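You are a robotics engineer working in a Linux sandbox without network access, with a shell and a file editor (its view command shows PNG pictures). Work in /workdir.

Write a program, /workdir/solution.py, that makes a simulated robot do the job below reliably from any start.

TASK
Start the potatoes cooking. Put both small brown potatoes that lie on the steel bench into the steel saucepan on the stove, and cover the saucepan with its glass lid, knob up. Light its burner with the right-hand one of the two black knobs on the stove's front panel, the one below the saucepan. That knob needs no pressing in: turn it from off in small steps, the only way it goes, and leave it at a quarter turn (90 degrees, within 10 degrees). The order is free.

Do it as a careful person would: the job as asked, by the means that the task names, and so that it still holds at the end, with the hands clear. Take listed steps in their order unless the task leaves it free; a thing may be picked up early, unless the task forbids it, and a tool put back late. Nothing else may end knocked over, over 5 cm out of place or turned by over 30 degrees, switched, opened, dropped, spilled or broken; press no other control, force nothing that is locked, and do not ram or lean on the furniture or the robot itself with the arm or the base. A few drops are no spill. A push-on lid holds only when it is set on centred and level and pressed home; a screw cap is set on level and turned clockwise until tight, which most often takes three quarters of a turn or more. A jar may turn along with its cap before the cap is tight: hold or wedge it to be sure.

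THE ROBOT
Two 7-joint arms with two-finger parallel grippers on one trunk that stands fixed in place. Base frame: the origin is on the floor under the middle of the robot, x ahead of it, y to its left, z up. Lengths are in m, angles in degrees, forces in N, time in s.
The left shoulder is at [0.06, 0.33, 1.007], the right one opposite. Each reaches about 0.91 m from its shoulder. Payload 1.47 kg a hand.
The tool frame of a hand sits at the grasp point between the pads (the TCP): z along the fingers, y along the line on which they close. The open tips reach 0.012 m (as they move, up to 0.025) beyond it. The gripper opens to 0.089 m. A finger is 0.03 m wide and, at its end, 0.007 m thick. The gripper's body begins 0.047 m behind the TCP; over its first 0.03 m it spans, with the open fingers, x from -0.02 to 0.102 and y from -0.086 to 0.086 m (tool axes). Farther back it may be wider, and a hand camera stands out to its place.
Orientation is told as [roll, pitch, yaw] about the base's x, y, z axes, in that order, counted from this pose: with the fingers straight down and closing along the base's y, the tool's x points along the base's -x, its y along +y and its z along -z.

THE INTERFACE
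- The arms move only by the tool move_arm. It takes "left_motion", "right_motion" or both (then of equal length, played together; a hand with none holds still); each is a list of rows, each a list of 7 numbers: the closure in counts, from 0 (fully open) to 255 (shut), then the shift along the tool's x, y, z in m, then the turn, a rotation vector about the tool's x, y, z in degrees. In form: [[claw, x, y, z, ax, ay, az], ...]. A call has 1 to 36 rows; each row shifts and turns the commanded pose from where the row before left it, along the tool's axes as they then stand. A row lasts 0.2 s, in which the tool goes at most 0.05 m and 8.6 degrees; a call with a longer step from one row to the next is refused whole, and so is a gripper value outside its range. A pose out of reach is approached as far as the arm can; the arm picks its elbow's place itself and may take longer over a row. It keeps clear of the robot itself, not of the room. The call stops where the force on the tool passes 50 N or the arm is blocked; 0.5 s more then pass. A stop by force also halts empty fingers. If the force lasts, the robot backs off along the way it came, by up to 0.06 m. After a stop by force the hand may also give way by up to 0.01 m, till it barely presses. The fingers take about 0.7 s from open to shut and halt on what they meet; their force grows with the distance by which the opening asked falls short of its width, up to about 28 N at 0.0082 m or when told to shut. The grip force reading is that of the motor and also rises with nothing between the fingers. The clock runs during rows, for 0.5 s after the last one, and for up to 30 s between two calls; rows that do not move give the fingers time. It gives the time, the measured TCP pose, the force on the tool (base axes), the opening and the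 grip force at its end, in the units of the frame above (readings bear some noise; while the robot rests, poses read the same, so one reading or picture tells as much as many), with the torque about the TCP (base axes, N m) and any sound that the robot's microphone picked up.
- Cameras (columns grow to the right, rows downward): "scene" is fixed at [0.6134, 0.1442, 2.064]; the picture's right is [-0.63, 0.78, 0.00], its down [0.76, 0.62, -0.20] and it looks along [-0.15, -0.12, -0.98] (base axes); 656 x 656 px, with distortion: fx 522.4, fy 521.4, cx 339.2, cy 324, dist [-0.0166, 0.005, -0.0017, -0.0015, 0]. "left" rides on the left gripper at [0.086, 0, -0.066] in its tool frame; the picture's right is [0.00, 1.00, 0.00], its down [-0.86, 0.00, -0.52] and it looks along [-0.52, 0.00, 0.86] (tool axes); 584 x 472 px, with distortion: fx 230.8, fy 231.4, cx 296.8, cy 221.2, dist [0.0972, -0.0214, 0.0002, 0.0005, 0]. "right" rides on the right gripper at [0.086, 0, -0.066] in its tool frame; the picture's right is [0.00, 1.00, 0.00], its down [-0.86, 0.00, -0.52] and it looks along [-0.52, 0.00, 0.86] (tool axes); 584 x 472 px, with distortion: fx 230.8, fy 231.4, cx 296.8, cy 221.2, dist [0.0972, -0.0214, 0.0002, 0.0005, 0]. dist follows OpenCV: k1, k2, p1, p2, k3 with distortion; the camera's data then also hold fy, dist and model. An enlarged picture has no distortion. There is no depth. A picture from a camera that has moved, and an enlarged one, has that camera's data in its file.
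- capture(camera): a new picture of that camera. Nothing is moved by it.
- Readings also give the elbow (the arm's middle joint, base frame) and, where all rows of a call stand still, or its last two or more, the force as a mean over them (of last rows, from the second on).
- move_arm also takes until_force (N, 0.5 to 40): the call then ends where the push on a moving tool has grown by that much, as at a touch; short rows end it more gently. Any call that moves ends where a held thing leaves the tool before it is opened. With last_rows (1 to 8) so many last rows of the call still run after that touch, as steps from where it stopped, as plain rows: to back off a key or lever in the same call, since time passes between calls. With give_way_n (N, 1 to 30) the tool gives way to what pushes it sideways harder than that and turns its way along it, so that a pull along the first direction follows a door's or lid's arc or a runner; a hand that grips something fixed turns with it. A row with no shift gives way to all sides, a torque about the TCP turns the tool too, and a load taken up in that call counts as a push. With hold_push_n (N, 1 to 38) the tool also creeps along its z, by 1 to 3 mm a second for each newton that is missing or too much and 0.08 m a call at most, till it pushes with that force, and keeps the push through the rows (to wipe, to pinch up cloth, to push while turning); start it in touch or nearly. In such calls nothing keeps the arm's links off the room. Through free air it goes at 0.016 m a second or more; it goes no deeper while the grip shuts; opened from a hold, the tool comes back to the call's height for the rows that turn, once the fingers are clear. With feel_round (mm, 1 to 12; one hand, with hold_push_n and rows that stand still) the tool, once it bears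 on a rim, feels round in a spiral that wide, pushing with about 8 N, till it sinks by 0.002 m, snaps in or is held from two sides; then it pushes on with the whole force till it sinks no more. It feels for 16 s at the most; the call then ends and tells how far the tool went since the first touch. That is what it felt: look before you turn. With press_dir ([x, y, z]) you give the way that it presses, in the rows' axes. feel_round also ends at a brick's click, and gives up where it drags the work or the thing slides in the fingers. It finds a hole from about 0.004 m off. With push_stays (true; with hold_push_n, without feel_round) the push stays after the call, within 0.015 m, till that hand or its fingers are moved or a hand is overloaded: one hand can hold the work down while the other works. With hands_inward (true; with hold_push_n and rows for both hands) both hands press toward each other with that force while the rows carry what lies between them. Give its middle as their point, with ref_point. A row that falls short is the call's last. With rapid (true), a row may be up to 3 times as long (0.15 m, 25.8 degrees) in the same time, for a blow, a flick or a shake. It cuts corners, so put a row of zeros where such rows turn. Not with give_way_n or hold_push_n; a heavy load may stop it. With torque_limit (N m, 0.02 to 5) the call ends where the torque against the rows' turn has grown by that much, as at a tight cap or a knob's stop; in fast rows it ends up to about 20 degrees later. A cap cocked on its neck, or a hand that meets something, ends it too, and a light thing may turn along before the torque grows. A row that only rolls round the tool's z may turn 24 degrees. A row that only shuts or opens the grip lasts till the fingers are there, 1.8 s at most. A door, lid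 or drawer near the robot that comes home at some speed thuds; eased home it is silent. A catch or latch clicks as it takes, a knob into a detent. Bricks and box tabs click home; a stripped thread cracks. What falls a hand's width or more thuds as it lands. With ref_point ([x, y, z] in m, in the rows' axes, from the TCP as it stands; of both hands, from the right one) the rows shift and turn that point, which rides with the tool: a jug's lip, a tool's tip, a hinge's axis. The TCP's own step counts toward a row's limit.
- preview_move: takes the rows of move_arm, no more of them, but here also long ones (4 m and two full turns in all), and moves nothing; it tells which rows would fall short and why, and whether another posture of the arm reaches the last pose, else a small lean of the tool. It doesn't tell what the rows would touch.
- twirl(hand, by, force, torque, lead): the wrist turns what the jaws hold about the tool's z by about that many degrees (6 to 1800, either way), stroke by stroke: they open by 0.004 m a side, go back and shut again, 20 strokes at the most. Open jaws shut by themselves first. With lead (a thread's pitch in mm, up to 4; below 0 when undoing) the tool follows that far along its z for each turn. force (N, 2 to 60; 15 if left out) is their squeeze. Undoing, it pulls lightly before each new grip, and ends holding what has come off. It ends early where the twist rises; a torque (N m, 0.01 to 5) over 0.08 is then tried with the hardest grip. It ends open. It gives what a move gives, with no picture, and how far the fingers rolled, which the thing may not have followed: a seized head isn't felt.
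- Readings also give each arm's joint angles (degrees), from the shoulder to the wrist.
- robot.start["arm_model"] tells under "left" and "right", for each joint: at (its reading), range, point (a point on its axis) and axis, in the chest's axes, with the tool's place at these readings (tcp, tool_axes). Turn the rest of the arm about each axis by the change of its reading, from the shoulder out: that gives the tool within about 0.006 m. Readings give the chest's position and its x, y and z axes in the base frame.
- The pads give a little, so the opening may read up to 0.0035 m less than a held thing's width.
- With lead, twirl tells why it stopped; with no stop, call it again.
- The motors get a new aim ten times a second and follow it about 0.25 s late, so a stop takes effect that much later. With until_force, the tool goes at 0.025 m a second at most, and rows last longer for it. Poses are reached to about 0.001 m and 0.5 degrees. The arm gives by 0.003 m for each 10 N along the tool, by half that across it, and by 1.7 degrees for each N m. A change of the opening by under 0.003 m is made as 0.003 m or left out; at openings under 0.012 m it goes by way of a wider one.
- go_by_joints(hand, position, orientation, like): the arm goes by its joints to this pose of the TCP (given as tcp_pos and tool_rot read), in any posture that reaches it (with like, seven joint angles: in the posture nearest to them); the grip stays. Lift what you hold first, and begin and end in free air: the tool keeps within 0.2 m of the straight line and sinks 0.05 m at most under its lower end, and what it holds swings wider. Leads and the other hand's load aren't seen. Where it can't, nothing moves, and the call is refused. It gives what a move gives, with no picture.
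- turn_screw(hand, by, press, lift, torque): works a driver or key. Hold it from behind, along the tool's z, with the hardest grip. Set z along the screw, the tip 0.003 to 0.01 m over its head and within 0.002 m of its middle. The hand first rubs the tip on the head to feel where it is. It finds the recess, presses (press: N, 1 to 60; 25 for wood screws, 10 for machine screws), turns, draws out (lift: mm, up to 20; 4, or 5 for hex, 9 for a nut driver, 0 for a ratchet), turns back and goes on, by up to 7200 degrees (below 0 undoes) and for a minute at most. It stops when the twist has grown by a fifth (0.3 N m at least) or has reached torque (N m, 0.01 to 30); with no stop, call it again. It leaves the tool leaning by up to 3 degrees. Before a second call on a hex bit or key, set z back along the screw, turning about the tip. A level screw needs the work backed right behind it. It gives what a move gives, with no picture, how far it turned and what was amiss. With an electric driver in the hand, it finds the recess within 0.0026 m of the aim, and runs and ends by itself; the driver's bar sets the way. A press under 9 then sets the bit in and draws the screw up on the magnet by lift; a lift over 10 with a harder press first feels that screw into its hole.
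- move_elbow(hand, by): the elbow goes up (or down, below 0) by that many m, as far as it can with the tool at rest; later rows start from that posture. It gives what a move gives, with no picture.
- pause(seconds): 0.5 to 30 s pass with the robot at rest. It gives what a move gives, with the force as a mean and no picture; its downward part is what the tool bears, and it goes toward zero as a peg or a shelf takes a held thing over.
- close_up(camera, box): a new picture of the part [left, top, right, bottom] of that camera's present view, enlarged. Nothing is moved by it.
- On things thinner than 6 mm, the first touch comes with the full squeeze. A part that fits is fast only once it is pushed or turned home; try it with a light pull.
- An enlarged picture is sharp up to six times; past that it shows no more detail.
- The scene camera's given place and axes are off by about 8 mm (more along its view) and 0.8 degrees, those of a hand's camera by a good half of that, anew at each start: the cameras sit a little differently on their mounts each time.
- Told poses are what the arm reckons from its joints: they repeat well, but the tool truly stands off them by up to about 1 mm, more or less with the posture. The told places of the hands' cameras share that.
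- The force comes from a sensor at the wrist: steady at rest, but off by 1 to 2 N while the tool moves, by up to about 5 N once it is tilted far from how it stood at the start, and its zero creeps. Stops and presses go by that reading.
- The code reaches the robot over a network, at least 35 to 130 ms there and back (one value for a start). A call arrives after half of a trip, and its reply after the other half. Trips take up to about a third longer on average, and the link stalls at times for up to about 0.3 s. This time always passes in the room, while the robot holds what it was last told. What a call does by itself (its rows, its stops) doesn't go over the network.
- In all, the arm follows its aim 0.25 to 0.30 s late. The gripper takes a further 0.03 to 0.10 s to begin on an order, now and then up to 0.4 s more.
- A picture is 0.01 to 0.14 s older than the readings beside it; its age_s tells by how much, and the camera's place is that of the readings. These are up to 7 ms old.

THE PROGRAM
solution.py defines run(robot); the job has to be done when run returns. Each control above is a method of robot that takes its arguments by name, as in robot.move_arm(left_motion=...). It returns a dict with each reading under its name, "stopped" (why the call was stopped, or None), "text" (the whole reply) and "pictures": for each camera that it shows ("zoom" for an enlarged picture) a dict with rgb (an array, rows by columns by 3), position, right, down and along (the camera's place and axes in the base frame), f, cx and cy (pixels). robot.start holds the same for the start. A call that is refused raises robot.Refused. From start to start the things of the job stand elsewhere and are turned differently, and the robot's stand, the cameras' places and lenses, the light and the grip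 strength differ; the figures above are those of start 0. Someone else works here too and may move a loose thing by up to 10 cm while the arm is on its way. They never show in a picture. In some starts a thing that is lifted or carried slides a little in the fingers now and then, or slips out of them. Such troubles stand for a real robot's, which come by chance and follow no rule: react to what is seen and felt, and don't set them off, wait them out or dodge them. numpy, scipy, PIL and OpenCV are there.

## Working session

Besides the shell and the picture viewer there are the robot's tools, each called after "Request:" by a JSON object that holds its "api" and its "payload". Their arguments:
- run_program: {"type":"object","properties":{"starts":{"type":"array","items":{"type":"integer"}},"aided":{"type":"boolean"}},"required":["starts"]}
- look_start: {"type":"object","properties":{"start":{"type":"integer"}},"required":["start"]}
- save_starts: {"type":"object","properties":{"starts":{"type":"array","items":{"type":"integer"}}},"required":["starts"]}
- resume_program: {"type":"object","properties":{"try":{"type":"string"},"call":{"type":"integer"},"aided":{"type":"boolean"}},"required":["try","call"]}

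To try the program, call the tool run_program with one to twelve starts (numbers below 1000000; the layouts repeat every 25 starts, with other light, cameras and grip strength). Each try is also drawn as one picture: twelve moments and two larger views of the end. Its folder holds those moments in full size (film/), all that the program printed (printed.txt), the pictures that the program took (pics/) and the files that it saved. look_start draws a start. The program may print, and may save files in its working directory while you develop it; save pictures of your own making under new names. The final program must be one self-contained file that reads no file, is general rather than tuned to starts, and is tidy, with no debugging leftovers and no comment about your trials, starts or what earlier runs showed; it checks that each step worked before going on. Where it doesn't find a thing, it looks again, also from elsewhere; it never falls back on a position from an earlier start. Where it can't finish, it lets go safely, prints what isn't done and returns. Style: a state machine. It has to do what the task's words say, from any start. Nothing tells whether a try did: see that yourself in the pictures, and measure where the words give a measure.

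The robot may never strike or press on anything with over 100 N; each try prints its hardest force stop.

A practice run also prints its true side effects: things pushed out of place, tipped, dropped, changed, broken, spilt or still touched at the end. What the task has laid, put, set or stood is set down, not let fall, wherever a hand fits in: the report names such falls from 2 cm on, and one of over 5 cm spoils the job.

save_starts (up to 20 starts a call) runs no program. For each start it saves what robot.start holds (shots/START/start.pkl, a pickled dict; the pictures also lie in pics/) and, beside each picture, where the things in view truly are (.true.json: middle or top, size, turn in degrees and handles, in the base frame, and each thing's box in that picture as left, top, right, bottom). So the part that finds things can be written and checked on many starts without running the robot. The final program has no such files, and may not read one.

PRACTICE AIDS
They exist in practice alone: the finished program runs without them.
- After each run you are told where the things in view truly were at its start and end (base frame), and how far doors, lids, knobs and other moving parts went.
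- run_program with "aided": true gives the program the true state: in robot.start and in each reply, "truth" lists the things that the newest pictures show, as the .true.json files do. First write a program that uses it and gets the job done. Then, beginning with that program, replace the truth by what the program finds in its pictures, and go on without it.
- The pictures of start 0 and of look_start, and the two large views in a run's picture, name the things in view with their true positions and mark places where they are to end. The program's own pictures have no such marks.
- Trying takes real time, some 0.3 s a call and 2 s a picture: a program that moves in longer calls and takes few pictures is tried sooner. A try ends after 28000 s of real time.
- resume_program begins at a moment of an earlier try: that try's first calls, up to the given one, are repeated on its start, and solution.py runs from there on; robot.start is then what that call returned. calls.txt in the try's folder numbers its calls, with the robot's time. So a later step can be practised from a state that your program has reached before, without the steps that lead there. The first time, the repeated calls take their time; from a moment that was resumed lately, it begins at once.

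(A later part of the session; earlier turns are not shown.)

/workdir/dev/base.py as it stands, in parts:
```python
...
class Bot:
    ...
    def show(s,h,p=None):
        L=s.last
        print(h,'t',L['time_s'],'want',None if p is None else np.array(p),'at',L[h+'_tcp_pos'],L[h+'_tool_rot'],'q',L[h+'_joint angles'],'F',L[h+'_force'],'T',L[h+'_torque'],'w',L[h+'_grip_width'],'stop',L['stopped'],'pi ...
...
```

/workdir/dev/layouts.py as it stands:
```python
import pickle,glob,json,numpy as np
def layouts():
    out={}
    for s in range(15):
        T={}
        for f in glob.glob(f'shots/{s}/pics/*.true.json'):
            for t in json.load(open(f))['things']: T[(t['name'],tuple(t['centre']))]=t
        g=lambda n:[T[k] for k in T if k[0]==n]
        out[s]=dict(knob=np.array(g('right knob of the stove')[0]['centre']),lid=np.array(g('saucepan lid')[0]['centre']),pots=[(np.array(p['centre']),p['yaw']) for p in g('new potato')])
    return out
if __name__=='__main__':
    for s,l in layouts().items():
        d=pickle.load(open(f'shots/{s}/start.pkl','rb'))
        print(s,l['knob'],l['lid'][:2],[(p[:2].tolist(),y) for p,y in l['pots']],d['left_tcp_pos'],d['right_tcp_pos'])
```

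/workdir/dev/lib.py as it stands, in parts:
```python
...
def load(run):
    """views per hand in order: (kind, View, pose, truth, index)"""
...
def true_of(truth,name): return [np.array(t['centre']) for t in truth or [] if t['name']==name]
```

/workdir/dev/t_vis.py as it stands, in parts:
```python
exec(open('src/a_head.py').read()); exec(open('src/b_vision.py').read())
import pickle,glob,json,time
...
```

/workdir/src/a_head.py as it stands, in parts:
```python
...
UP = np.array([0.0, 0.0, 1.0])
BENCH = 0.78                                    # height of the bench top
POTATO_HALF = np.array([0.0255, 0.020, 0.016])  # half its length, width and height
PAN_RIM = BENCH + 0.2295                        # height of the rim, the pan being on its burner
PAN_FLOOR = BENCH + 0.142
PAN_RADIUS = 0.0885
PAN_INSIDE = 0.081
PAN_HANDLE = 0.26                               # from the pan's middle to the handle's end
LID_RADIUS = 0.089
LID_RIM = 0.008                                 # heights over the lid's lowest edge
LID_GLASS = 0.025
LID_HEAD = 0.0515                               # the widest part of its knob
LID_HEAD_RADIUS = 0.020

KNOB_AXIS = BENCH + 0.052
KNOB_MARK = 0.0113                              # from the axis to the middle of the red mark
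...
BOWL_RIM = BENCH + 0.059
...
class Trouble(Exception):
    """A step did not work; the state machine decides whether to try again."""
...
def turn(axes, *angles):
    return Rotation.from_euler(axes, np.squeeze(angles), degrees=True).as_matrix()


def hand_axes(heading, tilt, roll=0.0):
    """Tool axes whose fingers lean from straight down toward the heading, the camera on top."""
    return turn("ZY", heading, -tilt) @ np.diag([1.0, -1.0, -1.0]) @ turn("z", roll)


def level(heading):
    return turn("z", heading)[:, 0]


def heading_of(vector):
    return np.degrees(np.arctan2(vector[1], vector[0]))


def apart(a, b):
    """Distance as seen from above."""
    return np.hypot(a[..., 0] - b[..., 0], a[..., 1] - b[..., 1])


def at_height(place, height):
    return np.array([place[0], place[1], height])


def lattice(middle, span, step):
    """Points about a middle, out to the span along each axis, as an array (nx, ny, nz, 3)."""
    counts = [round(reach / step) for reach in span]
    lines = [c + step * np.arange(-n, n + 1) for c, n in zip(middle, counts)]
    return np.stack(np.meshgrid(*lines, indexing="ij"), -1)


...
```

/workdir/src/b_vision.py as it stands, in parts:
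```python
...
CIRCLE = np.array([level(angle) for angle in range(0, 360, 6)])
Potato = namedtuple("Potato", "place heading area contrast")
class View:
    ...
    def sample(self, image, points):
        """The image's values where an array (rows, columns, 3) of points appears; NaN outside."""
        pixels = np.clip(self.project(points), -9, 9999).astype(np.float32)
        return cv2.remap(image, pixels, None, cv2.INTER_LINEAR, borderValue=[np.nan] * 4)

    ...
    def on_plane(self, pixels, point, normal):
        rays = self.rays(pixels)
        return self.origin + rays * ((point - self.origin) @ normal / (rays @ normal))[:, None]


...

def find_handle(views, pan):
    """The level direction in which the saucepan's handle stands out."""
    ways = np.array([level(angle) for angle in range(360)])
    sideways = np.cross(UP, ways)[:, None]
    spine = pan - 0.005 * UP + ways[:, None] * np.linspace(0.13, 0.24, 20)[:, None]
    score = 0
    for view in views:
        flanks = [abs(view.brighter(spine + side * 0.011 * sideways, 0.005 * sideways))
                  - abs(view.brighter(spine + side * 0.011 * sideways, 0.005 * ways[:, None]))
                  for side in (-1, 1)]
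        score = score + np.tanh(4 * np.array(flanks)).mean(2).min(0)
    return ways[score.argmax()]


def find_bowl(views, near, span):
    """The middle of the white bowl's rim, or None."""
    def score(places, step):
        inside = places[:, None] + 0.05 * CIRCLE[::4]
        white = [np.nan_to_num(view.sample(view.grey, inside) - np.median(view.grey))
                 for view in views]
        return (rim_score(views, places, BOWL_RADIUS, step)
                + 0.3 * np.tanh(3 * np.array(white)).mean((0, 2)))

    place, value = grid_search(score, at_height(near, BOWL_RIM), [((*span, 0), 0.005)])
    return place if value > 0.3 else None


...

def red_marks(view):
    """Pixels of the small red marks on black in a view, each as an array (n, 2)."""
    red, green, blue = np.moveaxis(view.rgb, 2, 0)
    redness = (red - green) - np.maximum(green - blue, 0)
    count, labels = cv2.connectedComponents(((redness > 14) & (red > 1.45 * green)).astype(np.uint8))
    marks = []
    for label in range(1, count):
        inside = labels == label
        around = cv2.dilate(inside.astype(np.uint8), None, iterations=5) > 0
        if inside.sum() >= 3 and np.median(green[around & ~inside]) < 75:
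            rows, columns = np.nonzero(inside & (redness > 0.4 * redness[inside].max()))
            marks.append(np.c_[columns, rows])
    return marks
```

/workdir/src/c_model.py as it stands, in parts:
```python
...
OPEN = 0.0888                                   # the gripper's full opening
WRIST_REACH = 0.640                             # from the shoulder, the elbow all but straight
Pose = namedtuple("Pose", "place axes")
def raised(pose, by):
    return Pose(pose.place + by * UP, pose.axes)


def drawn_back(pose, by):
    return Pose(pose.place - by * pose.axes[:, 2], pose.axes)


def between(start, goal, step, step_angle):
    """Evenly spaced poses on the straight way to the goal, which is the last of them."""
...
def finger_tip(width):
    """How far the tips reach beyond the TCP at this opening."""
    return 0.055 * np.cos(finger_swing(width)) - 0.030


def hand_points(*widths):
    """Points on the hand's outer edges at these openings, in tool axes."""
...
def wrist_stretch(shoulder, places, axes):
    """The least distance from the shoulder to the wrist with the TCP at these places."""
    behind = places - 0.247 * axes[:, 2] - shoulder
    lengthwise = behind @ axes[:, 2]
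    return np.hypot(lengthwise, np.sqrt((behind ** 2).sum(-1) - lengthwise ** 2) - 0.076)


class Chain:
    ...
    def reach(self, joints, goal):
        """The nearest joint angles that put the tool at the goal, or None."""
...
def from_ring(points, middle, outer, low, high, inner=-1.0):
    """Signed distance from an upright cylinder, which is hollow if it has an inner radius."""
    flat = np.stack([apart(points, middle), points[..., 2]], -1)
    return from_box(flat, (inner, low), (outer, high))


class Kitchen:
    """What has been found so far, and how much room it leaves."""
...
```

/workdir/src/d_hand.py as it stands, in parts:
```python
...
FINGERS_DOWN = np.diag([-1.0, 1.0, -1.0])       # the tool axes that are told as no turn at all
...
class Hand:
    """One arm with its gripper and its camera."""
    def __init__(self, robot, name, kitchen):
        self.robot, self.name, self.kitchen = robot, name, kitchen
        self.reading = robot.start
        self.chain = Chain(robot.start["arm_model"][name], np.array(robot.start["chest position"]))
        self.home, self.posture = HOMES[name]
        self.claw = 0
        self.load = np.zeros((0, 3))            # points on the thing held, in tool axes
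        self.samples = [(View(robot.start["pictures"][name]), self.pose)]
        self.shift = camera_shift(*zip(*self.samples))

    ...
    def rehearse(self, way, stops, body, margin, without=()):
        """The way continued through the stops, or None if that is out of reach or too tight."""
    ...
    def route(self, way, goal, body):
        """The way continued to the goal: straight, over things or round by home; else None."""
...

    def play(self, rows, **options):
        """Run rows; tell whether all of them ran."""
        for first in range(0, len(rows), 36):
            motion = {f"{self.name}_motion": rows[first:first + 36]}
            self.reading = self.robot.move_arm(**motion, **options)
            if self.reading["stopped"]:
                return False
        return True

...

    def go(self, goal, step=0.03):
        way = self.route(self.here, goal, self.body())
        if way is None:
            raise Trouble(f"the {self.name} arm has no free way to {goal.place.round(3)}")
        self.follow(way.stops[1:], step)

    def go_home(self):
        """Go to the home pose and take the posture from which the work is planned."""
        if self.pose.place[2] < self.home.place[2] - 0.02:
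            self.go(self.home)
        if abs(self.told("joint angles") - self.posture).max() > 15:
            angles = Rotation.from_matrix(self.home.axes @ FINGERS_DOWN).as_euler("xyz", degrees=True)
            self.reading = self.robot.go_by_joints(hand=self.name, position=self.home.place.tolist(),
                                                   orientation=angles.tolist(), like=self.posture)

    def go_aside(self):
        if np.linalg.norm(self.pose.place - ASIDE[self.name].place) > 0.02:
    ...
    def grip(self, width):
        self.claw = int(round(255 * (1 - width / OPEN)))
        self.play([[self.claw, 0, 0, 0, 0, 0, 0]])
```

View /workdir/v/a.png

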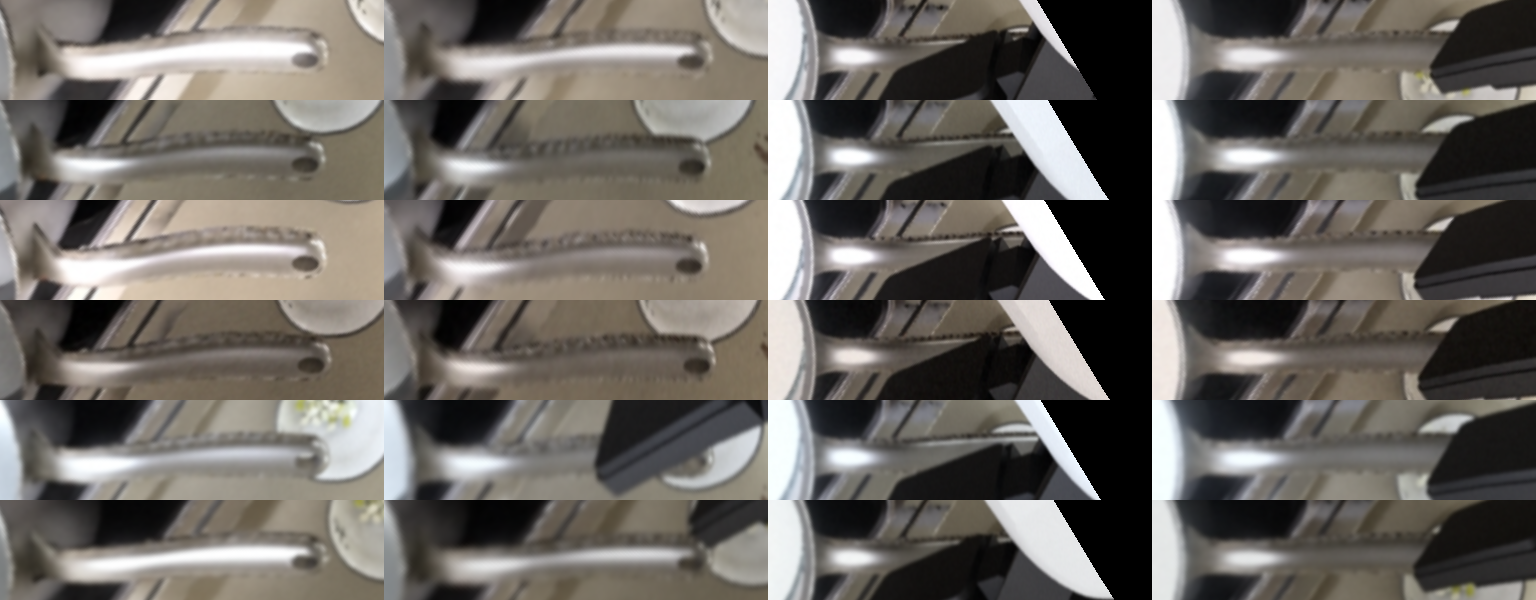

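```bash
cd /workdir; cat > dev/t_hd.py <<'E'
exec(open('dev/lib.py').read())
from itertools import combinations
def scores(views, pan):
    ways = np.array([level(a) for a in range(0,360,1)]); side=np.cross(UP,ways)
    out_=np.linspace(0.10,0.255,40); lift=np.interp(out_,[0.09,0.18,0.26],[-0.028,-0.004,0.0])
    spine = pan + ways[:,None]*out_[:,None] + lift[:,None]*UP
    offs=np.arange(-0.014,0.0141,0.002)
    pts=(spine[:,:,None]+side[:,None,None]*offs[:,None])
    S=np.array([v.sample(v.grey,pts.reshape(360,-1,3)).reshape(pts.shape[:3]) for v in views])
    ac=np.nan_to_num(np.tanh(8*np.diff(S,axis=3))); al=np.nan_to_num(np.tanh(4*np.diff(S,axis=2)))
    agree=np.mean([(a*b).mean((1,2)) for a,b in combinations(ac,2)],0)
    streak=(abs(ac.mean(2)).mean(2)).mean(0)
    smooth=abs(al[...,3:-3]).mean((0,2,3))
    return agree,streak,smooth
for run in sorted(glob.glob('runs/006_*')):
    D=load(run); R=[v[1] for v in D['right']]; K=true_of(D['log'][0][2]['truth'],'right knob of the stove')[0]; tp=at_height(K+[0.175,-0.056,0],PAN_RIM)
    s=run[5:]
    for vs in (R[1:3],R[1:4],[R[1],R[2],R[4]]):
      a,st,sm=scores(vs,tp)
      for sc in (a,st,a+st-sm):
        b=sc.argmax(); far=abs((np.arange(360)-235+180)%360-180)>12
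        s+=f" {b-360}({sc[~far].max():.2f}/{sc[far].max():.2f})"
      s+=' |'
    print(s)
E
python3 dev/t_hd.py
```

```text
006_start0 -127(0.24/0.05) -127(0.29/0.18) -127(0.28/-0.03) | -123(0.09/0.03) -127(0.24/0.15) -127(0.03/-0.06) | -124(0.13/0.03) -127(0.26/0.15) -126(0.15/-0.04) |
006_start1 -125(0.17/0.13) -127(0.18/0.17) -121(0.12/-0.02) | -125(0.10/0.04) -125(0.17/0.17) -125(-0.01/-0.07) | -125(0.12/0.05) -127(0.21/0.15) -124(0.08/-0.05) |
006_start10 -124(0.15/0.02) -124(0.18/0.16) -122(0.11/-0.01) | -127(0.08/0.01) -124(0.16/0.13) -122(-0.01/-0.05) | -124(0.07/0.02) -124(0.20/0.15) -124(0.05/-0.04) |
006_start11 -124(0.23/0.11) -123(0.20/0.15) -123(0.18/-0.03) | -125(0.09/0.03) -123(0.18/0.15) -123(-0.01/-0.07) | -125(0.14/0.04) -124(0.21/0.14) -124(0.09/-0.05) |
006_start2 -122(0.14/0.09) -127(0.22/0.16) -120(0.12/-0.04) | -122(0.10/0.05) -127(0.22/0.15) -121(0.01/-0.07) | -125(0.16/0.06) -127(0.23/0.17) -125(0.15/-0.06) |
006_start5 -125(0.37/0.06) -127(0.37/0.23) -126(0.46/-0.04) | -123(0.15/0.03) -127(0.29/0.20) -124(0.13/-0.06) | -123(0.22/0.04) -127(0.31/0.18) -125(0.27/-0.05) |
006_start7 -123(0.33/0.11) -127(0.33/0.20) -126(0.37/-0.05) | -121(0.14/0.04) -127(0.26/0.16) -125(0.09/-0.06) | -125(0.25/0.05) -127(0.30/0.16) -126(0.29/-0.05) |
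006_start9 -124(0.18/0.11) -127(0.23/0.16) -122(0.15/-0.04) | -124(0.09/0.06) -127(0.20/0.14) -120(0.02/-0.06) | -125(0.16/0.07) -126(0.24/0.17) -124(0.15/-0.05) |
```

```bash
cd /workdir; python3 - <<'E'
import re
s=open('src/b_vision.py').read()
a=s.index('def find_handle'); b=s.index('def find_bowl')
s=s[:a]+'''def find_handle(views, pan):
    """The level direction of the pan's handle: a smooth streak that looks alike in two views."""
    ways = np.array([level(angle) for angle in range(360)])
    outward = np.linspace(0.10, PAN_HANDLE, 40)
    rise = np.interp(outward, [0.09, 0.18, 0.26], [-0.028, -0.004, 0.0])
    spines = pan + ways[:, None] * outward[:, None] + rise[:, None] * UP
    strips = spines[:, :, None] + np.cross(UP, ways)[:, None, None] * np.linspace(-0.014, 0.014, 15)[:, None]
    grey = np.array([view.sample(view.grey, strips.reshape(360, -1, 3)) for view in views])
    grey = grey.reshape(2, *strips.shape[:3])
    across = np.nan_to_num(np.tanh(8 * np.diff(grey, axis=3)))
    along = np.nan_to_num(np.tanh(4 * np.diff(grey, axis=2)))
    alike = across.prod(0).mean((1, 2))
    streaky = abs(across.mean(2)).mean((0, 2))
    return ways[(alike + streaky - abs(along[..., 3:-3]).mean((0, 2, 3))).argmax()]


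'''+s[b:]
a=s.index('def red_marks')
s=s[:a]+'''def red_marks(view):
    """Pixels of the small red marks on black in a view, each as an array (n, 2), the largest first."""
    red, green, blue = np.moveaxis(view.rgb, 2, 0)
    redness = (red - green) - np.maximum(green - blue, 0)
    count, labels = cv2.connectedComponents(((redness > 14) & (red > 1.45 * green)).astype(np.uint8))
    marks = []
    for label in range(1, count):
        inside = labels == label
        around = cv2.dilate(inside.astype(np.uint8), None, iterations=5) > 0
        if inside.sum() >= 8 and np.median(green[around & ~inside]) < 75:
            rows, columns = np.nonzero(inside & (redness > 0.4 * redness[inside].max()))
            marks.append(np.c_[columns, rows])
    return sorted(marks, key=len, reverse=True)


def upright_marks(view, near, reach):
    """Places of the marks of knobs that are off, within reach of near, the largest first."""
    places = [view.on_plane(mark, (KNOB_AXIS + KNOB_MARK) * UP, UP).mean(0) for mark in red_marks(view)]
    return [place for place in places if apart(place, near) < reach]


def knob_angle(view, knob):
    """How far the knob's mark is turned to the left from upright, or None if it does not show."""
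    for mark in red_marks(view):
        points = (view.on_plane(mark, knob.place, knob.axes[:, 0]) - knob.place) @ knob.axes[:, 1:]
        spread, ways = np.linalg.eigh(np.cov(points.T))
        if np.linalg.norm(points.mean(0)) < 2 * KNOB_MARK and spread[1] > 0.002 ** 2:
            left, up = ways[:, 1] * np.sign(ways[:, 1] @ points.mean(0))
            return np.degrees(np.arctan2(left, up))
    return None


'''
open('src/b_vision.py','w').write(s)

s=open('src/d_hand.py').read()
s=s.replace('''        self.claw = 0
''','''        self.aim = self.pose                    # the pose last commanded
        self.claw = 0
''')
a=s.index('    def play'); b=s.index('    def go(self')
s=s[:a]+'''    def play(self, rows, aim, **options):
        """Run rows that lead to this aim; tell whether all of them ran."""
        for first in range(0, len(rows), 36):
            motion = {f"{self.name}_motion": rows[first:first + 36]}
            self.reading = self.robot.move_arm(**motion, **options)
            if self.reading["stopped"]:
                self.aim = self.pose
                return False
        self.aim = aim
        return True

    def glide(self, stops, step=0.03, **options):
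        """Go straight through the stops; tell whether nothing stopped the hand."""
        rows, last = [], self.aim
        for stop in stops:
            for pose in between(last, stop, step, 7):
                twist = Rotation.from_matrix(last.axes.T @ pose.axes).as_rotvec(degrees=True)
                rows.append([self.claw, *((pose.place - last.place) @ last.axes).tolist(), *twist.tolist()])
                last = pose
        return self.play(rows, last, **options)

    def follow(self, stops, step=0.03):
        """Go through the stops in free air and arrive."""
        for remaining in (stops, stops[-1:]):
            if not self.glide(remaining, step):
                raise Trouble(f"the {self.name} arm was stopped: {self.reading['stopped']}")
            miss = np.linalg.norm(self.pose.place - stops[-1].place)
            if miss < 0.002:
                return
            self.aim = self.pose
        if miss > 0.006:
            raise Trouble(f"the {self.name} arm fell short by {miss:.3f} m")

'''+s[b:]
s=s.replace('''orientation=angles.tolist(), like=self.posture)
''','''orientation=angles.tolist(), like=self.posture)
            self.aim = self.pose
''')
s=s.replace("self.play([[self.claw, 0, 0, 0, 0, 0, 0]])","self.play([[self.claw, 0, 0, 0, 0, 0, 0]], self.aim)")
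open('src/d_hand.py','w').write(s)
E
cat > src/e_plans.py <<'E'
# ---------------------------------------------------------------- grasps and ways

Grasp = namedtuple("Grasp", "pose opening hover")
POTATO_AHEAD = 0.010                            # a held potato's middle lies this far beyond the TCP
LID_AHEAD = 0.006                               # and the middle of the lid's knob this far
SPHERE = np.vstack([np.cos(lift) * CIRCLE[::6] + np.sin(lift) * UP for lift in np.linspace(-1.4, 1.4, 6)])


def potato_grasps(hand, potato):
    """Ways to set the fingers about a potato that touch nothing else, the best first."""
    choices = []
    outward = heading_of(potato.place - hand.chain.shoulder)
    for opening in (OPEN, 0.066):
        body = hand_points(opening, 2 * POTATO_HALF[1])
        for twist, tilt in product(range(0, 360, 15), (0, 15, -15, 30, -30, 42, -42)):
            heading = potato.heading + twist
            axes = hand_axes(heading, tilt)
            place = potato.place - POTATO_AHEAD * axes[:, 2]
            dip = potato.place[2] - POTATO_HALF[2] + 0.003 - (place + body @ axes.T)[:, 2].min()
            pose = Pose(place + max(dip, 0) * UP, axes)
            room = hand.kitchen.room(pose.place + body @ axes.T, [id(potato)]).min()
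            cost = (1.5 * abs(np.sin(np.radians(twist))) + abs(tilt - 10) / 60 + 8 * (OPEN - opening)
                    + 0.5 * (1 - np.cos(np.radians(heading - outward))) + 80 * max(0.025 - room, 0))
            if room > 0.004:
                choices.append((cost, Grasp(pose, opening, drawn_back(pose, 0.07))))
    return [grasp for _, grasp in sorted(choices, key=lambda choice: choice[0])]


def potato_releases(hand, width, load):
    """Poses for letting a held potato go close over the pan's floor, the best first."""
    kitchen, choices = hand.kitchen, []
    body = np.vstack([hand_points(width, width + 0.012), load])
    outward = heading_of(kitchen.pan - hand.chain.shoulder)
    spots = lattice(np.array([0.02, 0, 0.008]), (0.032, 0.032, 0.008), 0.004)[::2, ::2].reshape(-1, 3)
    for tilt, roll in product(range(15, 55, 5), (0, 30, -30, 50, -50)):
        axes = hand_axes(outward, tilt, roll)
        points = body @ axes.T
        middle = load.mean(0) @ axes.T
        places = at_height(kitchen.pan - middle, PAN_FLOOR - points[:, 2].min()) + spots @ turn("z", outward).T
        places = places[wrist_stretch(hand.chain.shoulder, places, axes) < WRIST_REACH]
        if len(places) == 0:
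            continue
        placed = places[:, None] + points[points[:, 2] < 0.11]
        room = from_ring(placed, kitchen.pan, PAN_RADIUS, BENCH, PAN_RIM, PAN_INSIDE).min(1)
        fall = places[:, 2] + (load @ axes.T)[:, 2].min() - PAN_FLOOR
        merit = np.minimum(room, 0.012) - 0.4 * fall - 2 * np.maximum(0.005 - room, 0)
        for other in kitchen.in_pan:
            gap = np.linalg.norm(placed - other.place, axis=-1).min(1) - POTATO_HALF[1]
            merit += 0.3 * np.minimum(gap - 0.005, 0)
        if not kitchen.in_pan:
            merit += 0.04 * abs((places + middle - kitchen.pan) @ level(outward + 90))
        if room[merit.argmax()] > 0.002:
            choices.append((merit.max(), Pose(places[merit.argmax()], axes)))
    return [pose for _, pose in sorted(choices, key=lambda choice: -choice[0])]


def way_to_pan(hand, way, goal, body):
    """Carry low to the stove's front, rise there and end with the load just over the pan's rim."""
    kitchen = hand.kitchen
    points = body @ goal.axes.T
    over = Pose(at_height(goal.place, PAN_RIM + 0.018 - points[:, 2].min()), goal.axes)
    inward = kitchen.knob.axes[:, 0]
    beyond = ((over.place + points - kitchen.knob.place) @ inward)[points[:, 2] < 0.06].max()
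    front = Pose(over.place - (beyond + 0.02) * inward, goal.axes)
    foot = Pose(at_height(front.place, BENCH + 0.07 - points[:, 2].min()), goal.axes)
    way = hand.rehearse(hand.route(way, foot, body), [front, over], body, 0.012)
    return way if hand.rehearse(way, [goal], hand_points(0.04), 0.0) else None


def lid_points(middle, axes):
    """Points on a level lid whose knob has this middle as seen from the TCP, in tool axes."""
    rings = [(LID_RADIUS, LID_RIM), (PAN_INSIDE - 0.002, 0.0), (0.05, LID_GLASS)]
    return np.vstack([middle + radius * CIRCLE[::2] + (height - LID_HEAD) * UP
                      for radius, height in rings]) @ axes


def lid_pose(middle, heading, tilt):
    axes = hand_axes(heading, tilt)
    return Pose(middle - LID_AHEAD * axes[:, 2], axes)


def lid_lift(kitchen, pose):
    """Stops that free the lid: a little up, out from under the stove's knobs, and up again."""
    inward = kitchen.knob.axes[:, 0]
    overlap = (kitchen.lid - kitchen.knob.place) @ inward + LID_RADIUS + 0.02
    out = Pose(pose.place + 0.006 * UP - max(overlap, 0) * inward, pose.axes)
    return [raised(pose, 0.006), out, raised(out, 0.03)]


def plan_lid(hand):
    """A grasp of the lid's knob from which the lid can be set level on the pan."""
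    kitchen = hand.kitchen
    seat = kitchen.pan + (LID_HEAD - LID_SINK) * UP
    outward = heading_of(seat - hand.chain.shoulder)
    for tilt in range(30, 66, 3):
        goal = lid_pose(seat, outward, tilt)
        if wrist_stretch(hand.chain.shoulder, goal.place, goal.axes) > WRIST_REACH - 0.008:
            continue
        load = lid_points(LID_AHEAD * goal.axes[:, 2], goal.axes)
        for heading in sorted(range(-90, 100, 15), key=lambda angle: abs(angle - outward)):
            pose = lid_pose(kitchen.lid, heading, tilt)
            hover = raised(drawn_back(pose, 0.04), 0.03)
            way = hand.route(hand.here, hover, hand_points(OPEN))
            way = hand.rehearse(way, [pose], hand_points(OPEN, 0.04), 0.008, ["lid"])
            way = hand.rehearse(way, lid_lift(kitchen, pose), hand_points(0.04), 0.008, ["lid"])
            lid, kitchen.lid = kitchen.lid, None
            way = way and way_to_pan(hand, way, goal, np.vstack([hand_points(0.04), load]))
            kitchen.lid = lid
            if way:
                return Grasp(pose, OPEN, hover)
    raise Trouble("no grasp of the lid leads to the pan")


def knob_pose(knob, angle, depth=0.009):
    """The hand on the knob's bar, with the tips this deep on it, when the knob has this angle."""
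    axes = knob.axes @ hand_axes(0, 78 - angle / 9, -angle)
    tips = knob.place + depth * knob.axes[:, 0]
    return Pose(tips - finger_tip(0.008) * axes[:, 2], axes)


E
sed -i 's/^LID_HEAD_RADIUS = 0.020/LID_HEAD_RADIUS = 0.020\nLID_SINK = 0.006                                # how far its flange goes down into the pan/' src/a_head.py
cat > dev/t_plan.py <<'E'
exec(open('dev/lib.py').read()); sys.path.insert(0,'dev')
from layouts import layouts
np.set_printoptions(precision=3, suppress=True, linewidth=220)
d=pickle.load(open('shots/3/start.pkl','rb'))
class Rb: start=d
def kitchen_for(K,lid,pots):
    k=Kitchen([np.array([0.06,s*0.33,1.007]) for s in(1,-1)])
    k.knob=Pose(K+[-0.016,0,0],np.eye(3)); k.pan=at_height(K+[0.175,-0.056,0],PAN_RIM); k.handle=level(-125); k.bowl=at_height(K+[0.055,-0.35,0],BOWL_RIM)
    k.lid=at_height(lid,BENCH+LID_HEAD); k.potatoes=[Potato(p,y,0,1) for p,y in pots]
    return k
H={h:Hand(Rb,h,None) for h in('left','right')}
def home(h,k):
    x=H[h]; x.kitchen=k; q=x.chain.reach(np.radians(x.posture),x.home)
    x.reading={h+'_tcp_pos':x.home.place,h+'_tool_rot':Rotation.from_matrix(x.home.axes@FINGERS_DOWN).as_euler('xyz',degrees=True),h+'_joint angles':np.degrees(q),h+'_grip_width':OPEN}
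    return x
def desc(p):
    z=p.axes[:,2]; return f"h{heading_of(np.cross(-p.axes[:,1],UP)):.0f} t{np.degrees(np.arccos(-z[2])):.0f}"
if __name__=='__main__':
  for s,l in layouts().items():
    k=kitchen_for(l['knob'],l['lid'],l['pots']); R=home('right',k); out=f"{s:2d} K{l['knob'][:2]}"
    load=SPHERE*0.021+[0,0,POTATO_AHEAD]
    for pot in list(k.potatoes):
        t0=time.time(); rel=potato_releases(R,0.04,load); t1=time.time()
        for i,g in enumerate(potato_grasps(R,pot)[:40]):
            way=R.route(R.here,g.hover,hand_points(g.opening))
            way=R.rehearse(way,[g.pose,raised(g.pose,0.03)],hand_points(g.opening),0.002,[id(pot)])
            if not way: continue
            keep=k.potatoes; k.potatoes=[p for p in keep if p is not pot]
            for j,r in enumerate(rel[:4]):
                w2=way_to_pan(R,way,r,np.vstack([hand_points(0.04),load]))
                if w2: break
            if w2: break
            k.potatoes=keep
        else: out+=' FAIL'; continue
        c=r.place+r.axes[:,2]*POTATO_AHEAD; P=r.place+np.vstack([hand_points(0.04,0.052),load])@r.axes.T
        out+=f" | g{i} {desc(g.pose)} o{g.opening:.2f} n{len(w2.stops)} r{j} {desc(r)} c{((c-k.pan)[:2]*1000).round()} fall{(c[2]-0.021-PAN_FLOOR)*1000:.0f} room{from_ring(P,k.pan,PAN_RADIUS,BENCH,PAN_RIM,PAN_INSIDE).min()*1000:.0f} {t1-t0:.1f}/{time.time()-t1:.1f}s"
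        k.in_pan.append(Potato(at_height(c,PAN_FLOOR+0.016),0,0,1))
    k.potatoes=[]
    L=home('left',k); t0=time.time()
    try: out+=' | lid '+desc(plan_lid(L).pose)
    except Trouble as e: out+=' | LID FAIL'
    print(out,f'{time.time()-t0:.1f}s')
E
python3 dev/t_plan.py
```

```text
 0 K[0.625 0.05 ] FAIL FAIL | lid h-30 t39 0.5s
 1 K[ 0.575 -0.05 ] | g0 h44 t15 o0.09 n7 r0 h-29 t25 c[27.  9.] fall5 room14 1.0/1.2s | g1 h53 t0 o0.09 n7 r0 h-29 t25 c[27.  9.] fall5 room14 1.4/1.8s | lid h-45 t39 1.4s
 2 K[0.525 0.   ] | g0 h75 t15 o0.09 n7 r0 h-24 t25 c[26. 11.] fall5 room14 1.2/1.0s | g1 h-42 t0 o0.09 n7 r0 h-24 t25 c[26. 11.] fall5 room14 1.1/1.9s | lid h-30 t30 0.6s
 3 K[0.575 0.   ] | g0 h38 t15 o0.09 n7 r1 h69 t25 c[26. 10.] fall5 room14 1.1/1.0s | g0 h-56 t15 o0.09 n7 r0 h69 t25 c[26. 10.] fall5 room14 1.2/0.9s | lid h-45 t33 1.2s
 4 K[ 0.625 -0.05 ] FAIL FAIL | lid h15 t54 2.8s
 5 K[0.575 0.05 ] | g0 h-48 t15 o0.09 n7 r3 h25 t30 c[33. 15.] fall-0 room7 0.8/1.6s | g0 h-56 t15 o0.07 n9 r0 h25 t30 c[33. 15.] fall-0 room7 1.1/1.0s | lid h-30 t30 0.4s
 6 K[0.625 0.   ] FAIL FAIL | lid h-60 t45 2.2s
 7 K[0.525 0.05 ] | g0 h9 t15 o0.09 n7 r0 h-20 t25 c[25. 13.] fall5 room14 1.2/1.0s | g1 h36 t15 o0.09 n9 r0 h-20 t25 c[25. 13.] fall5 room14 1.5/2.3s | lid h-30 t30 0.6s
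 8 K[0.575 0.   ] | g0 h-83 t15 o0.09 n7 r0 h-26 t25 c[26. 10.] fall5 room14 1.1/1.2s | g1 h-35 t0 o0.09 n7 r0 h69 t25 c[26. 10.] fall5 room14 1.3/1.1s | lid h-30 t33 0.4s
 9 K[0.525 0.   ] | g1 h66 t0 o0.09 n7 r0 h-24 t25 c[26. 11.] fall5 room14 1.2/2.3s | g1 h-2 t0 o0.09 n7 r0 h-24 t25 c[26. 11.] fall5 room14 1.6/2.0s | lid h-45 t30 1.3s
10 K[ 0.625 -0.05 ] FAIL FAIL | lid h30 t54 4.1s
11 K[ 0.575 -0.05 ] | g0 h-58 t15 o0.09 n7 r0 h-29 t25 c[27.  9.] fall5 room14 1.3/1.3s | g0 h42 t15 o0.09 n7 r1 h65 t25 c[27.  9.] fall5 room14 1.5/1.6s | lid h-45 t39 1.5s
12 K[0.575 0.05 ] | g0 h19 t15 o0.09 n7 r3 h25 t30 c[33. 15.] fall-0 room7 1.3/2.4s | g1 h0 t0 o0.09 n7 r0 h25 t30 c[33. 15.] fall-0 room7 1.6/2.5s | lid h-30 t30 0.6s
13 K[0.575 0.   ] | g1 h65 t0 o0.09 n7 r0 h-26 t25 c[26. 10.] fall5 room14 1.2/2.9s | g0 h-50 t15 o0.09 n7 r0 h69 t25 c[26. 10.] fall5 room14 1.5/1.3s | lid h-30 t33 0.6s
14 K[0.525 0.05 ] | g0 h98 t15 o0.09 n9 r0 h-20 t25 c[25. 13.] fall5 room14 1.3/1.3s | g0 h40 t15 o0.09 n9 r0 h-20 t25 c[25. 13.] fall5 room14 1.8/1.4s | lid h-30 t30 0.7s
```

```bash
cd /workdir; cat > dev/t_rel.py <<'E'
exec(open('dev/t_plan.py').read().split("if __name__")[0])
S=H['right'].chain.shoulder; load=SPHERE*0.020+[0,0,POTATO_AHEAD]
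body=np.vstack([hand_points(0.04,0.05),load]); body=body[body[:,2]>-0.14]
img=[]
for pan in ([0.8,-0.006],[0.8,-0.056],[0.8,-0.106],[0.75,-0.006],[0.75,-0.056],[0.7,-0.106]):
    pan=at_height(pan,PAN_RIM); out=heading_of(pan-S); Rz=turn('z',out)
    g=lattice(np.array([0.01,0,0]),(0.048,0.06,0),0.004)[:,:,0]; best=np.full(g.shape[:2],-1.); arg={}
    for dh,tilt,roll in product((-20,0,20),range(10,56,5),(0,30,-30,55,-55,90,-90)):
        A=hand_axes(out+dh,tilt,roll); P=body@A.T; mid=load.mean(0)@A.T
        z=PAN_FLOOR+0.016-(load@A.T)[:,2].min()
        if z+P[:,2].min()<PAN_FLOOR: continue
        pl=at_height(pan-mid,z)+g@Rz.T
        ok=wrist_stretch(S,pl,A)<0.643
        if not ok.any(): continue
        r=np.full(ok.shape,-1.); r[ok]=from_ring(pl[ok][:,None]+P[P[:,2]<0.11],pan,PAN_RADIUS,BENCH,PAN_RIM,PAN_INSIDE).min(1)
        for ij in zip(*np.nonzero(r>best)): arg[ij]=(dh,tilt,roll)
        best=np.maximum(best,r)
    print(pan)
    for i in range(g.shape[0]-1,-1,-2):
        if best[i].max()>0: print(f"u{g[i,0,0]*1000:4.0f} "+' '.join(f"{b*1000:2.0f}" if b>0 else ' .' for b in best[i,::1]), arg[(i,best[i].argmax())], [ (round(g[i,j,1]*1000),arg[(i,j)]) for j in np.nonzero(best[i]>0.005)[0][[0,-1]]] if best[i].max()>0.005 else '')
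E
python3 dev/t_rel.py
```

```text
[ 0.8   -0.006  1.01 ]
u  50  .  .  .  .  .  .  .  .  .  .  .  1  1  1  2  4  2  1  1  1  .  .  .  .  .  .  .  .  .  .  . (0, 40, 0) 
u  42  .  .  .  .  .  .  .  .  1  2  3  3  3  5  6  5  6  5  3  3  3  2  1  .  .  .  .  .  .  .  . (0, 40, 30) [(-8, (0, 40, 30)), (8, (0, 40, -30))]
u  34  .  .  .  .  .  .  .  2  4  5  6  5  5  9 10 10 10  9  5  5  6  5  4  2  .  .  .  .  .  .  . (0, 35, 55) [(-24, (-20, 40, 55)), (24, (20, 40, -55))]
u  26  .  .  .  .  .  .  0  3  4  5  1  1  3  4  5  5  5  4  3  1  1  5  4  3  0  .  .  .  .  .  . (0, 35, -55) [(-24, (-20, 35, 55)), (24, (20, 35, -55))]
u  18  .  .  .  .  .  1  1  1  1  1  1  1  1  1  1  1  1  1  1  1  1  1  1  1  1  1  .  .  .  .  . (-20, 35, -55) 
u  10  .  .  .  .  .  0  .  .  .  1  1  1  1  1  1  0  1  1  1  1  1  1  .  .  .  0  .  .  .  .  . (0, 30, -30) 
u   2  .  .  .  .  .  0  2  2  1  1  2  2  1  1  .  2  .  1  1  2  2  1  1  2  2  0  .  .  .  .  . (0, 30, 30) 
u  -6  .  .  .  .  .  .  .  .  .  1  3  3  0  .  .  0  .  .  0  3  3  1  .  .  .  .  .  .  .  .  . (-20, 30, -30) 
u -14  .  .  .  .  .  .  .  .  .  .  1  1  .  .  .  .  .  .  .  1  1  .  .  .  .  .  .  .  .  .  . (20, 25, 30) 
[ 0.8   -0.056  1.01 ]
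u  50  .  .  .  .  .  .  .  .  .  .  .  1  1  1  2  4  2  1  1  1  .  .  .  .  .  .  .  .  .  .  . (0, 35, 0) 
u  42  .  .  .  .  .  .  .  .  1  2  3  7  5  6  6  8  6  6  5  7  3  2  1  .  .  .  .  .  .  .  . (0, 35, 0) [(-16, (-20, 40, 0)), (16, (20, 40, 0))]
u  34  .  .  .  .  .  .  .  2  4  5  6  9  9 10 10 10 10 10  9  9  6  5  4  2  .  .  .  .  .  .  . (0, 35, -55) [(-24, (-20, 40, 55)), (24, (20, 40, -55))]
u  26  .  .  .  .  .  .  0  4  7  9 11 12 13 12 10 12 10 12 13 12 11  9  7  4  0  .  .  .  .  .  . (-20, 30, -55) [(-28, (-20, 30, -55)), (28, (20, 30, 55))]
u  18  .  .  .  .  .  1  4  7  7  5  6  7  7  8  7  7  7  8  7  7  6  5  7  7  4  1  .  .  .  .  . (20, 30, -90) [(-32, (-20, 30, -90)), (32, (20, 30, 90))]
u  10  .  .  .  .  .  0  4  5  7  8  8  7  6  5  5  6  5  5  6  7  8  8  7  5  4  0  .  .  .  .  . (0, 25, -55) [(-32, (0, 25, -55)), (32, (0, 25, 55))]
u   2  .  .  .  .  .  0  3  6  8  8  6  6  5  4  1  4  1  4  5  6  6  8  8  6  3  0  .  .  .  .  . (20, 25, 55) [(-32, (-20, 25, -55)), (32, (20, 25, 55))]
u  -6  .  .  .  .  .  .  3  3  3  2  3  5  3  .  .  0  .  .  3  5  3  2  3  3  3  .  .  .  .  .  . (-20, 25, -30) [(-16, (-20, 25, -30)), (16, (20, 25, 30))]
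u -14  .  .  .  .  .  .  1  .  .  .  1  4  1  .  .  .  .  .  1  4  1  .  .  .  1  .  .  .  .  .  . (20, 20, 30) 
[ 0.8   -0.106  1.01 ]
u  50  .  .  .  .  .  .  .  .  .  .  .  1  1  1  2  4  2  1  1  1  .  .  .  .  .  .  .  .  .  .  . (0, 35, 0) 
u  42  .  .  .  .  .  .  .  .  1  2  3  7  5  6  6  8  6  6  5  7  3  2  1  .  .  .  .  .  .  .  . (0, 35, 0) [(-16, (-20, 40, 0)), (16, (20, 40, 0))]
u  34  .  .  .  .  .  .  .  2  4  5  6 10 10 10 11 12 11 10 10 10  6  5  4  2  .  .  .  .  .  .  . (0, 30, -30) [(-24, (-20, 40, 55)), (24, (20, 40, -55))]
u  26  .  .  .  .  .  .  1  4  7  9 11 12 14 15 17 14 17 15 14 12 11  9  7  4  1  .  .  .  .  .  . (0, 25, -55) [(-28, (-20, 30, -55)), (28, (20, 30, 55))]
u  18  .  .  .  .  .  1  4  7 10 11 12 13 13 11 11 11 11 11 13 13 12 11 10  7  4  1  .  .  .  .  . (20, 25, 55) [(-32, (-20, 25, 90)), (32, (20, 25, -90))]
u  10  .  .  .  .  1  3  4  6  8 10 10 10  8  5  6  6  6  5  8 10 10 10  8  6  4  3  1  .  .  .  . (20, 25, 55) [(-32, (-20, 25, -55)), (32, (20, 25, 55))]
u   2  .  .  .  .  .  0  3  6  8  9  9  7  7  5  2  5  2  5  7  7  9  9  8  6  3  0  .  .  .  .  . (20, 20, 55) [(-32, (-20, 25, -55)), (32, (20, 25, 55))]
u  -6  .  .  .  .  .  .  3  4  6  4  4  5  5  2  0  2  0  2  5  5  4  4  6  4  3  .  .  .  .  .  . (-20, 20, -55) [(-28, (-20, 20, -55)), (28, (20, 20, 55))]
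u -14  .  .  .  .  .  .  1  .  .  .  1  4  1  .  .  .  .  .  1  4  1  .  .  .  1  .  .  .  .  .  . (-20, 20, -30) 
u -22  .  .  .  .  .  .  .  .  .  .  .  1  .  0  .  1  .  0  .  1  .  .  .  .  .  .  .  .  .  .  . (-20, 15, -30) 
[ 0.75  -0.006  1.01 ]
u  50  .  .  .  .  .  .  .  .  .  .  .  1  1  1  2  4  2  1  1  1  .  .  .  .  .  .  .  .  .  .  . (0, 30, 0) 
u  42  .  .  .  .  .  .  .  .  1  2  3  7  5  6  6  8  6  6  5  7  3  2  1  .  .  .  .  .  .  .  . (0, 35, 0) [(-16, (-20, 40, 0)), (16, (20, 40, 0))]
u  34  .  .  .  .  .  .  .  2  4  5  6 10 10 10 11 12 11 10 10 10  6  5  4  2  .  .  .  .  .  .  . (0, 30, -30) [(-24, (-20, 40, 55)), (24, (20, 40, -55))]
u  26  .  .  .  .  .  .  1  4  7  9 11 13 15 16 17 14 17 16 15 13 11  9  7  4  1  .  .  .  .  .  . (0, 25, 55) [(-28, (-20, 30, -55)), (28, (20, 30, 55))]
u  18  .  .  .  .  .  1  4  7 10 11 12 13 13 15 13 12 13 15 13 13 12 11 10  7  4  1  .  .  .  .  . (0, 20, -55) [(-32, (-20, 25, 90)), (32, (20, 25, 90))]
u  10  .  .  .  .  1  5  5  6  8 10 12 13 11 11  9  7  9 11 11 13 12 10  8  6  5  5  1  .  .  .  . (20, 20, 55) [(-36, (-20, 20, -90)), (36, (20, 20, 90))]
u   2  .  .  .  .  .  0  3  6  8  9  9  7  9  6  3  5  3  6  9  7  9  9  8  6  3  0  .  .  .  .  . (20, 20, 55) [(-32, (-20, 25, -55)), (32, (20, 25, 55))]
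u  -6  .  .  .  .  .  .  3  4  6  4  4  5  5  2  2  4  2  2  5  5  4  4  6  4  3  .  .  .  .  .  . (20, 20, 55) [(-28, (-20, 20, -55)), (28, (20, 20, 55))]
u -14  .  .  .  .  .  .  1  2  2  0  1  4  4  2  2  2  2  2  4  4  1  0  2  2  1  .  .  .  .  .  . (20, 15, 30) 
u -22  .  .  .  .  .  .  .  .  .  .  .  1  .  0  .  1  .  0  .  1  .  .  .  .  .  .  .  .  .  .  . (20, 15, 30) 
u -30  .  .  .  .  .  .  .  .  .  .  .  .  .  .  .  0  .  .  .  .  .  .  .  .  .  .  .  .  .  .  . (0, 10, 0) 
[ 0.75  -0.056  1.01 ]
u  50  .  .  .  .  .  .  .  .  .  .  0  1  1  1  2  4  2  1  1  1  0  .  .  .  .  .  .  .  .  .  . (0, 30, 0) 
u  42  .  .  .  .  .  .  .  .  1  2  3  7  5  6  6  8  6  6  5  7  3  2  1  .  .  .  .  .  .  .  . (0, 35, 0) [(-16, (-20, 40, 0)), (16, (20, 40, 0))]
u  34  .  .  .  .  .  .  .  2  4  5  7 10 10 10 11 12 11 10 10 10  7  5  4  2  .  .  .  .  .  .  . (0, 30, -30) [(-24, (-20, 40, 55)), (24, (20, 40, -55))]
u  26  .  .  .  .  .  .  1  4  7  9 12 14 15 16 17 16 17 16 15 14 12  9  7  4  1  .  .  .  .  .  . (0, 25, -55) [(-28, (-20, 20, 55)), (28, (20, 20, -55))]
u  18  .  .  .  .  .  1  4  7 10 13 15 14 16 15 13 13 13 15 16 14 15 13 10  7  4  1  .  .  .  .  . (-20, 20, -55) [(-32, (-20, 25, 90)), (32, (20, 25, 90))]
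u  10  .  .  .  .  1  5  6  8  9 10 12 13 13 12 11  9 11 12 13 13 12 10  9  8  6  5  1  .  .  .  . (-20, 15, -55) [(-36, (-20, 15, 90)), (36, (20, 15, 90))]
u   2  .  .  .  .  .  0  3  6  8  9 10 10  9  9  5  7  5  9  9 10 10  9  8  6  3  0  .  .  .  .  . (-20, 15, -55) [(-32, (-20, 25, -55)), (32, (20, 25, 55))]
u  -6  .  .  .  .  .  .  3  4  6  7  5  5  7  5  3  4  3  5  7  5  5  7  6  4  3  .  .  .  .  .  . (20, 15, 30) [(-28, (-20, 20, -55)), (28, (20, 20, 55))]
u -14  .  .  .  .  .  .  1  2  2  4  3  4  5  4  4  4  4  4  5  4  3  4  2  2  1  .  .  .  .  .  . (20, 10, 30) 
u -22  .  .  .  .  .  .  .  .  .  .  .  2  2  2  0  3  0  2  2  2  .  .  .  .  .  .  .  .  .  .  . (0, 10, 0) 
u -30  .  .  .  .  .  .  .  .  .  .  .  .  .  .  .  0  .  .  .  .  .  .  .  .  .  .  .  .  .  .  . (0, 10, 0) 
[ 0.7   -0.106  1.01 ]
u  50  .  .  .  .  .  .  .  .  .  .  0  1  1  1  2  4  2  1  1  1  0  .  .  .  .  .  .  .  .  .  . (0, 30, 0) 
u  42  .  .  .  .  .  .  .  .  1  2  3  7  5  6  6  8  6  6  5  7  3  2  1  .  .  .  .  .  .  .  . (0, 35, 0) [(-16, (-20, 40, 0)), (16, (20, 40, 0))]
u  34  .  .  .  .  .  .  .  2  4  5  7 10 10 10 11 12 11 10 10 10  7  5  4  2  .  .  .  .  .  .  . (0, 30, -30) [(-24, (-20, 40, 55)), (24, (20, 40, -55))]
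u  26  .  .  .  .  .  1  2  5  8  9 12 14 15 16 17 16 17 16 15 14 12  9  8  5  2  1  .  .  .  .  . (0, 25, 55) [(-32, (-20, 15, 55)), (32, (20, 15, -55))]
u  18  .  .  .  .  .  1  4  7 10 13 15 14 16 15 15 15 15 15 16 14 15 13 10  7  4  1  .  .  .  .  . (-20, 20, -55) [(-32, (-20, 25, 90)), (32, (20, 25, -90))]
u  10  .  .  .  .  1  5  6  8  9 10 12 13 13 13 12 12 12 13 13 13 12 10  9  8  6  5  1  .  .  .  . (-20, 15, -55) [(-36, (-20, 15, 90)), (36, (20, 15, -90))]
u   2  .  .  .  .  1  2  3  6  8  9 10 10 11 11  8  9  8 11 11 10 10  9  8  6  3  2  1  .  .  .  . (-20, 10, -30) [(-32, (-20, 25, -55)), (32, (20, 25, 55))]
u  -6  .  .  .  .  .  .  3  4  6  7  8  7  7  8  5  7  5  8  7  7  8  7  6  4  3  .  .  .  .  .  . (-20, 10, -55) [(-28, (-20, 20, -55)), (28, (20, 20, 55))]
u -14  .  .  .  .  .  .  1  2  2  4  3  4  5  4  4  4  4  4  5  4  3  4  2  2  1  .  .  .  .  .  . (20, 10, 30) 
u -22  .  .  .  .  .  .  .  .  .  .  .  2  2  2  0  3  0  2  2  2  .  .  .  .  .  .  .  .  .  .  . (0, 10, 0) 
u -30  .  .  .  .  .  .  .  .  .  .  .  .  .  .  .  0  .  .  .  .  .  .  .  .  .  .  .  .  .  .  . (0, 10, 0) 
```

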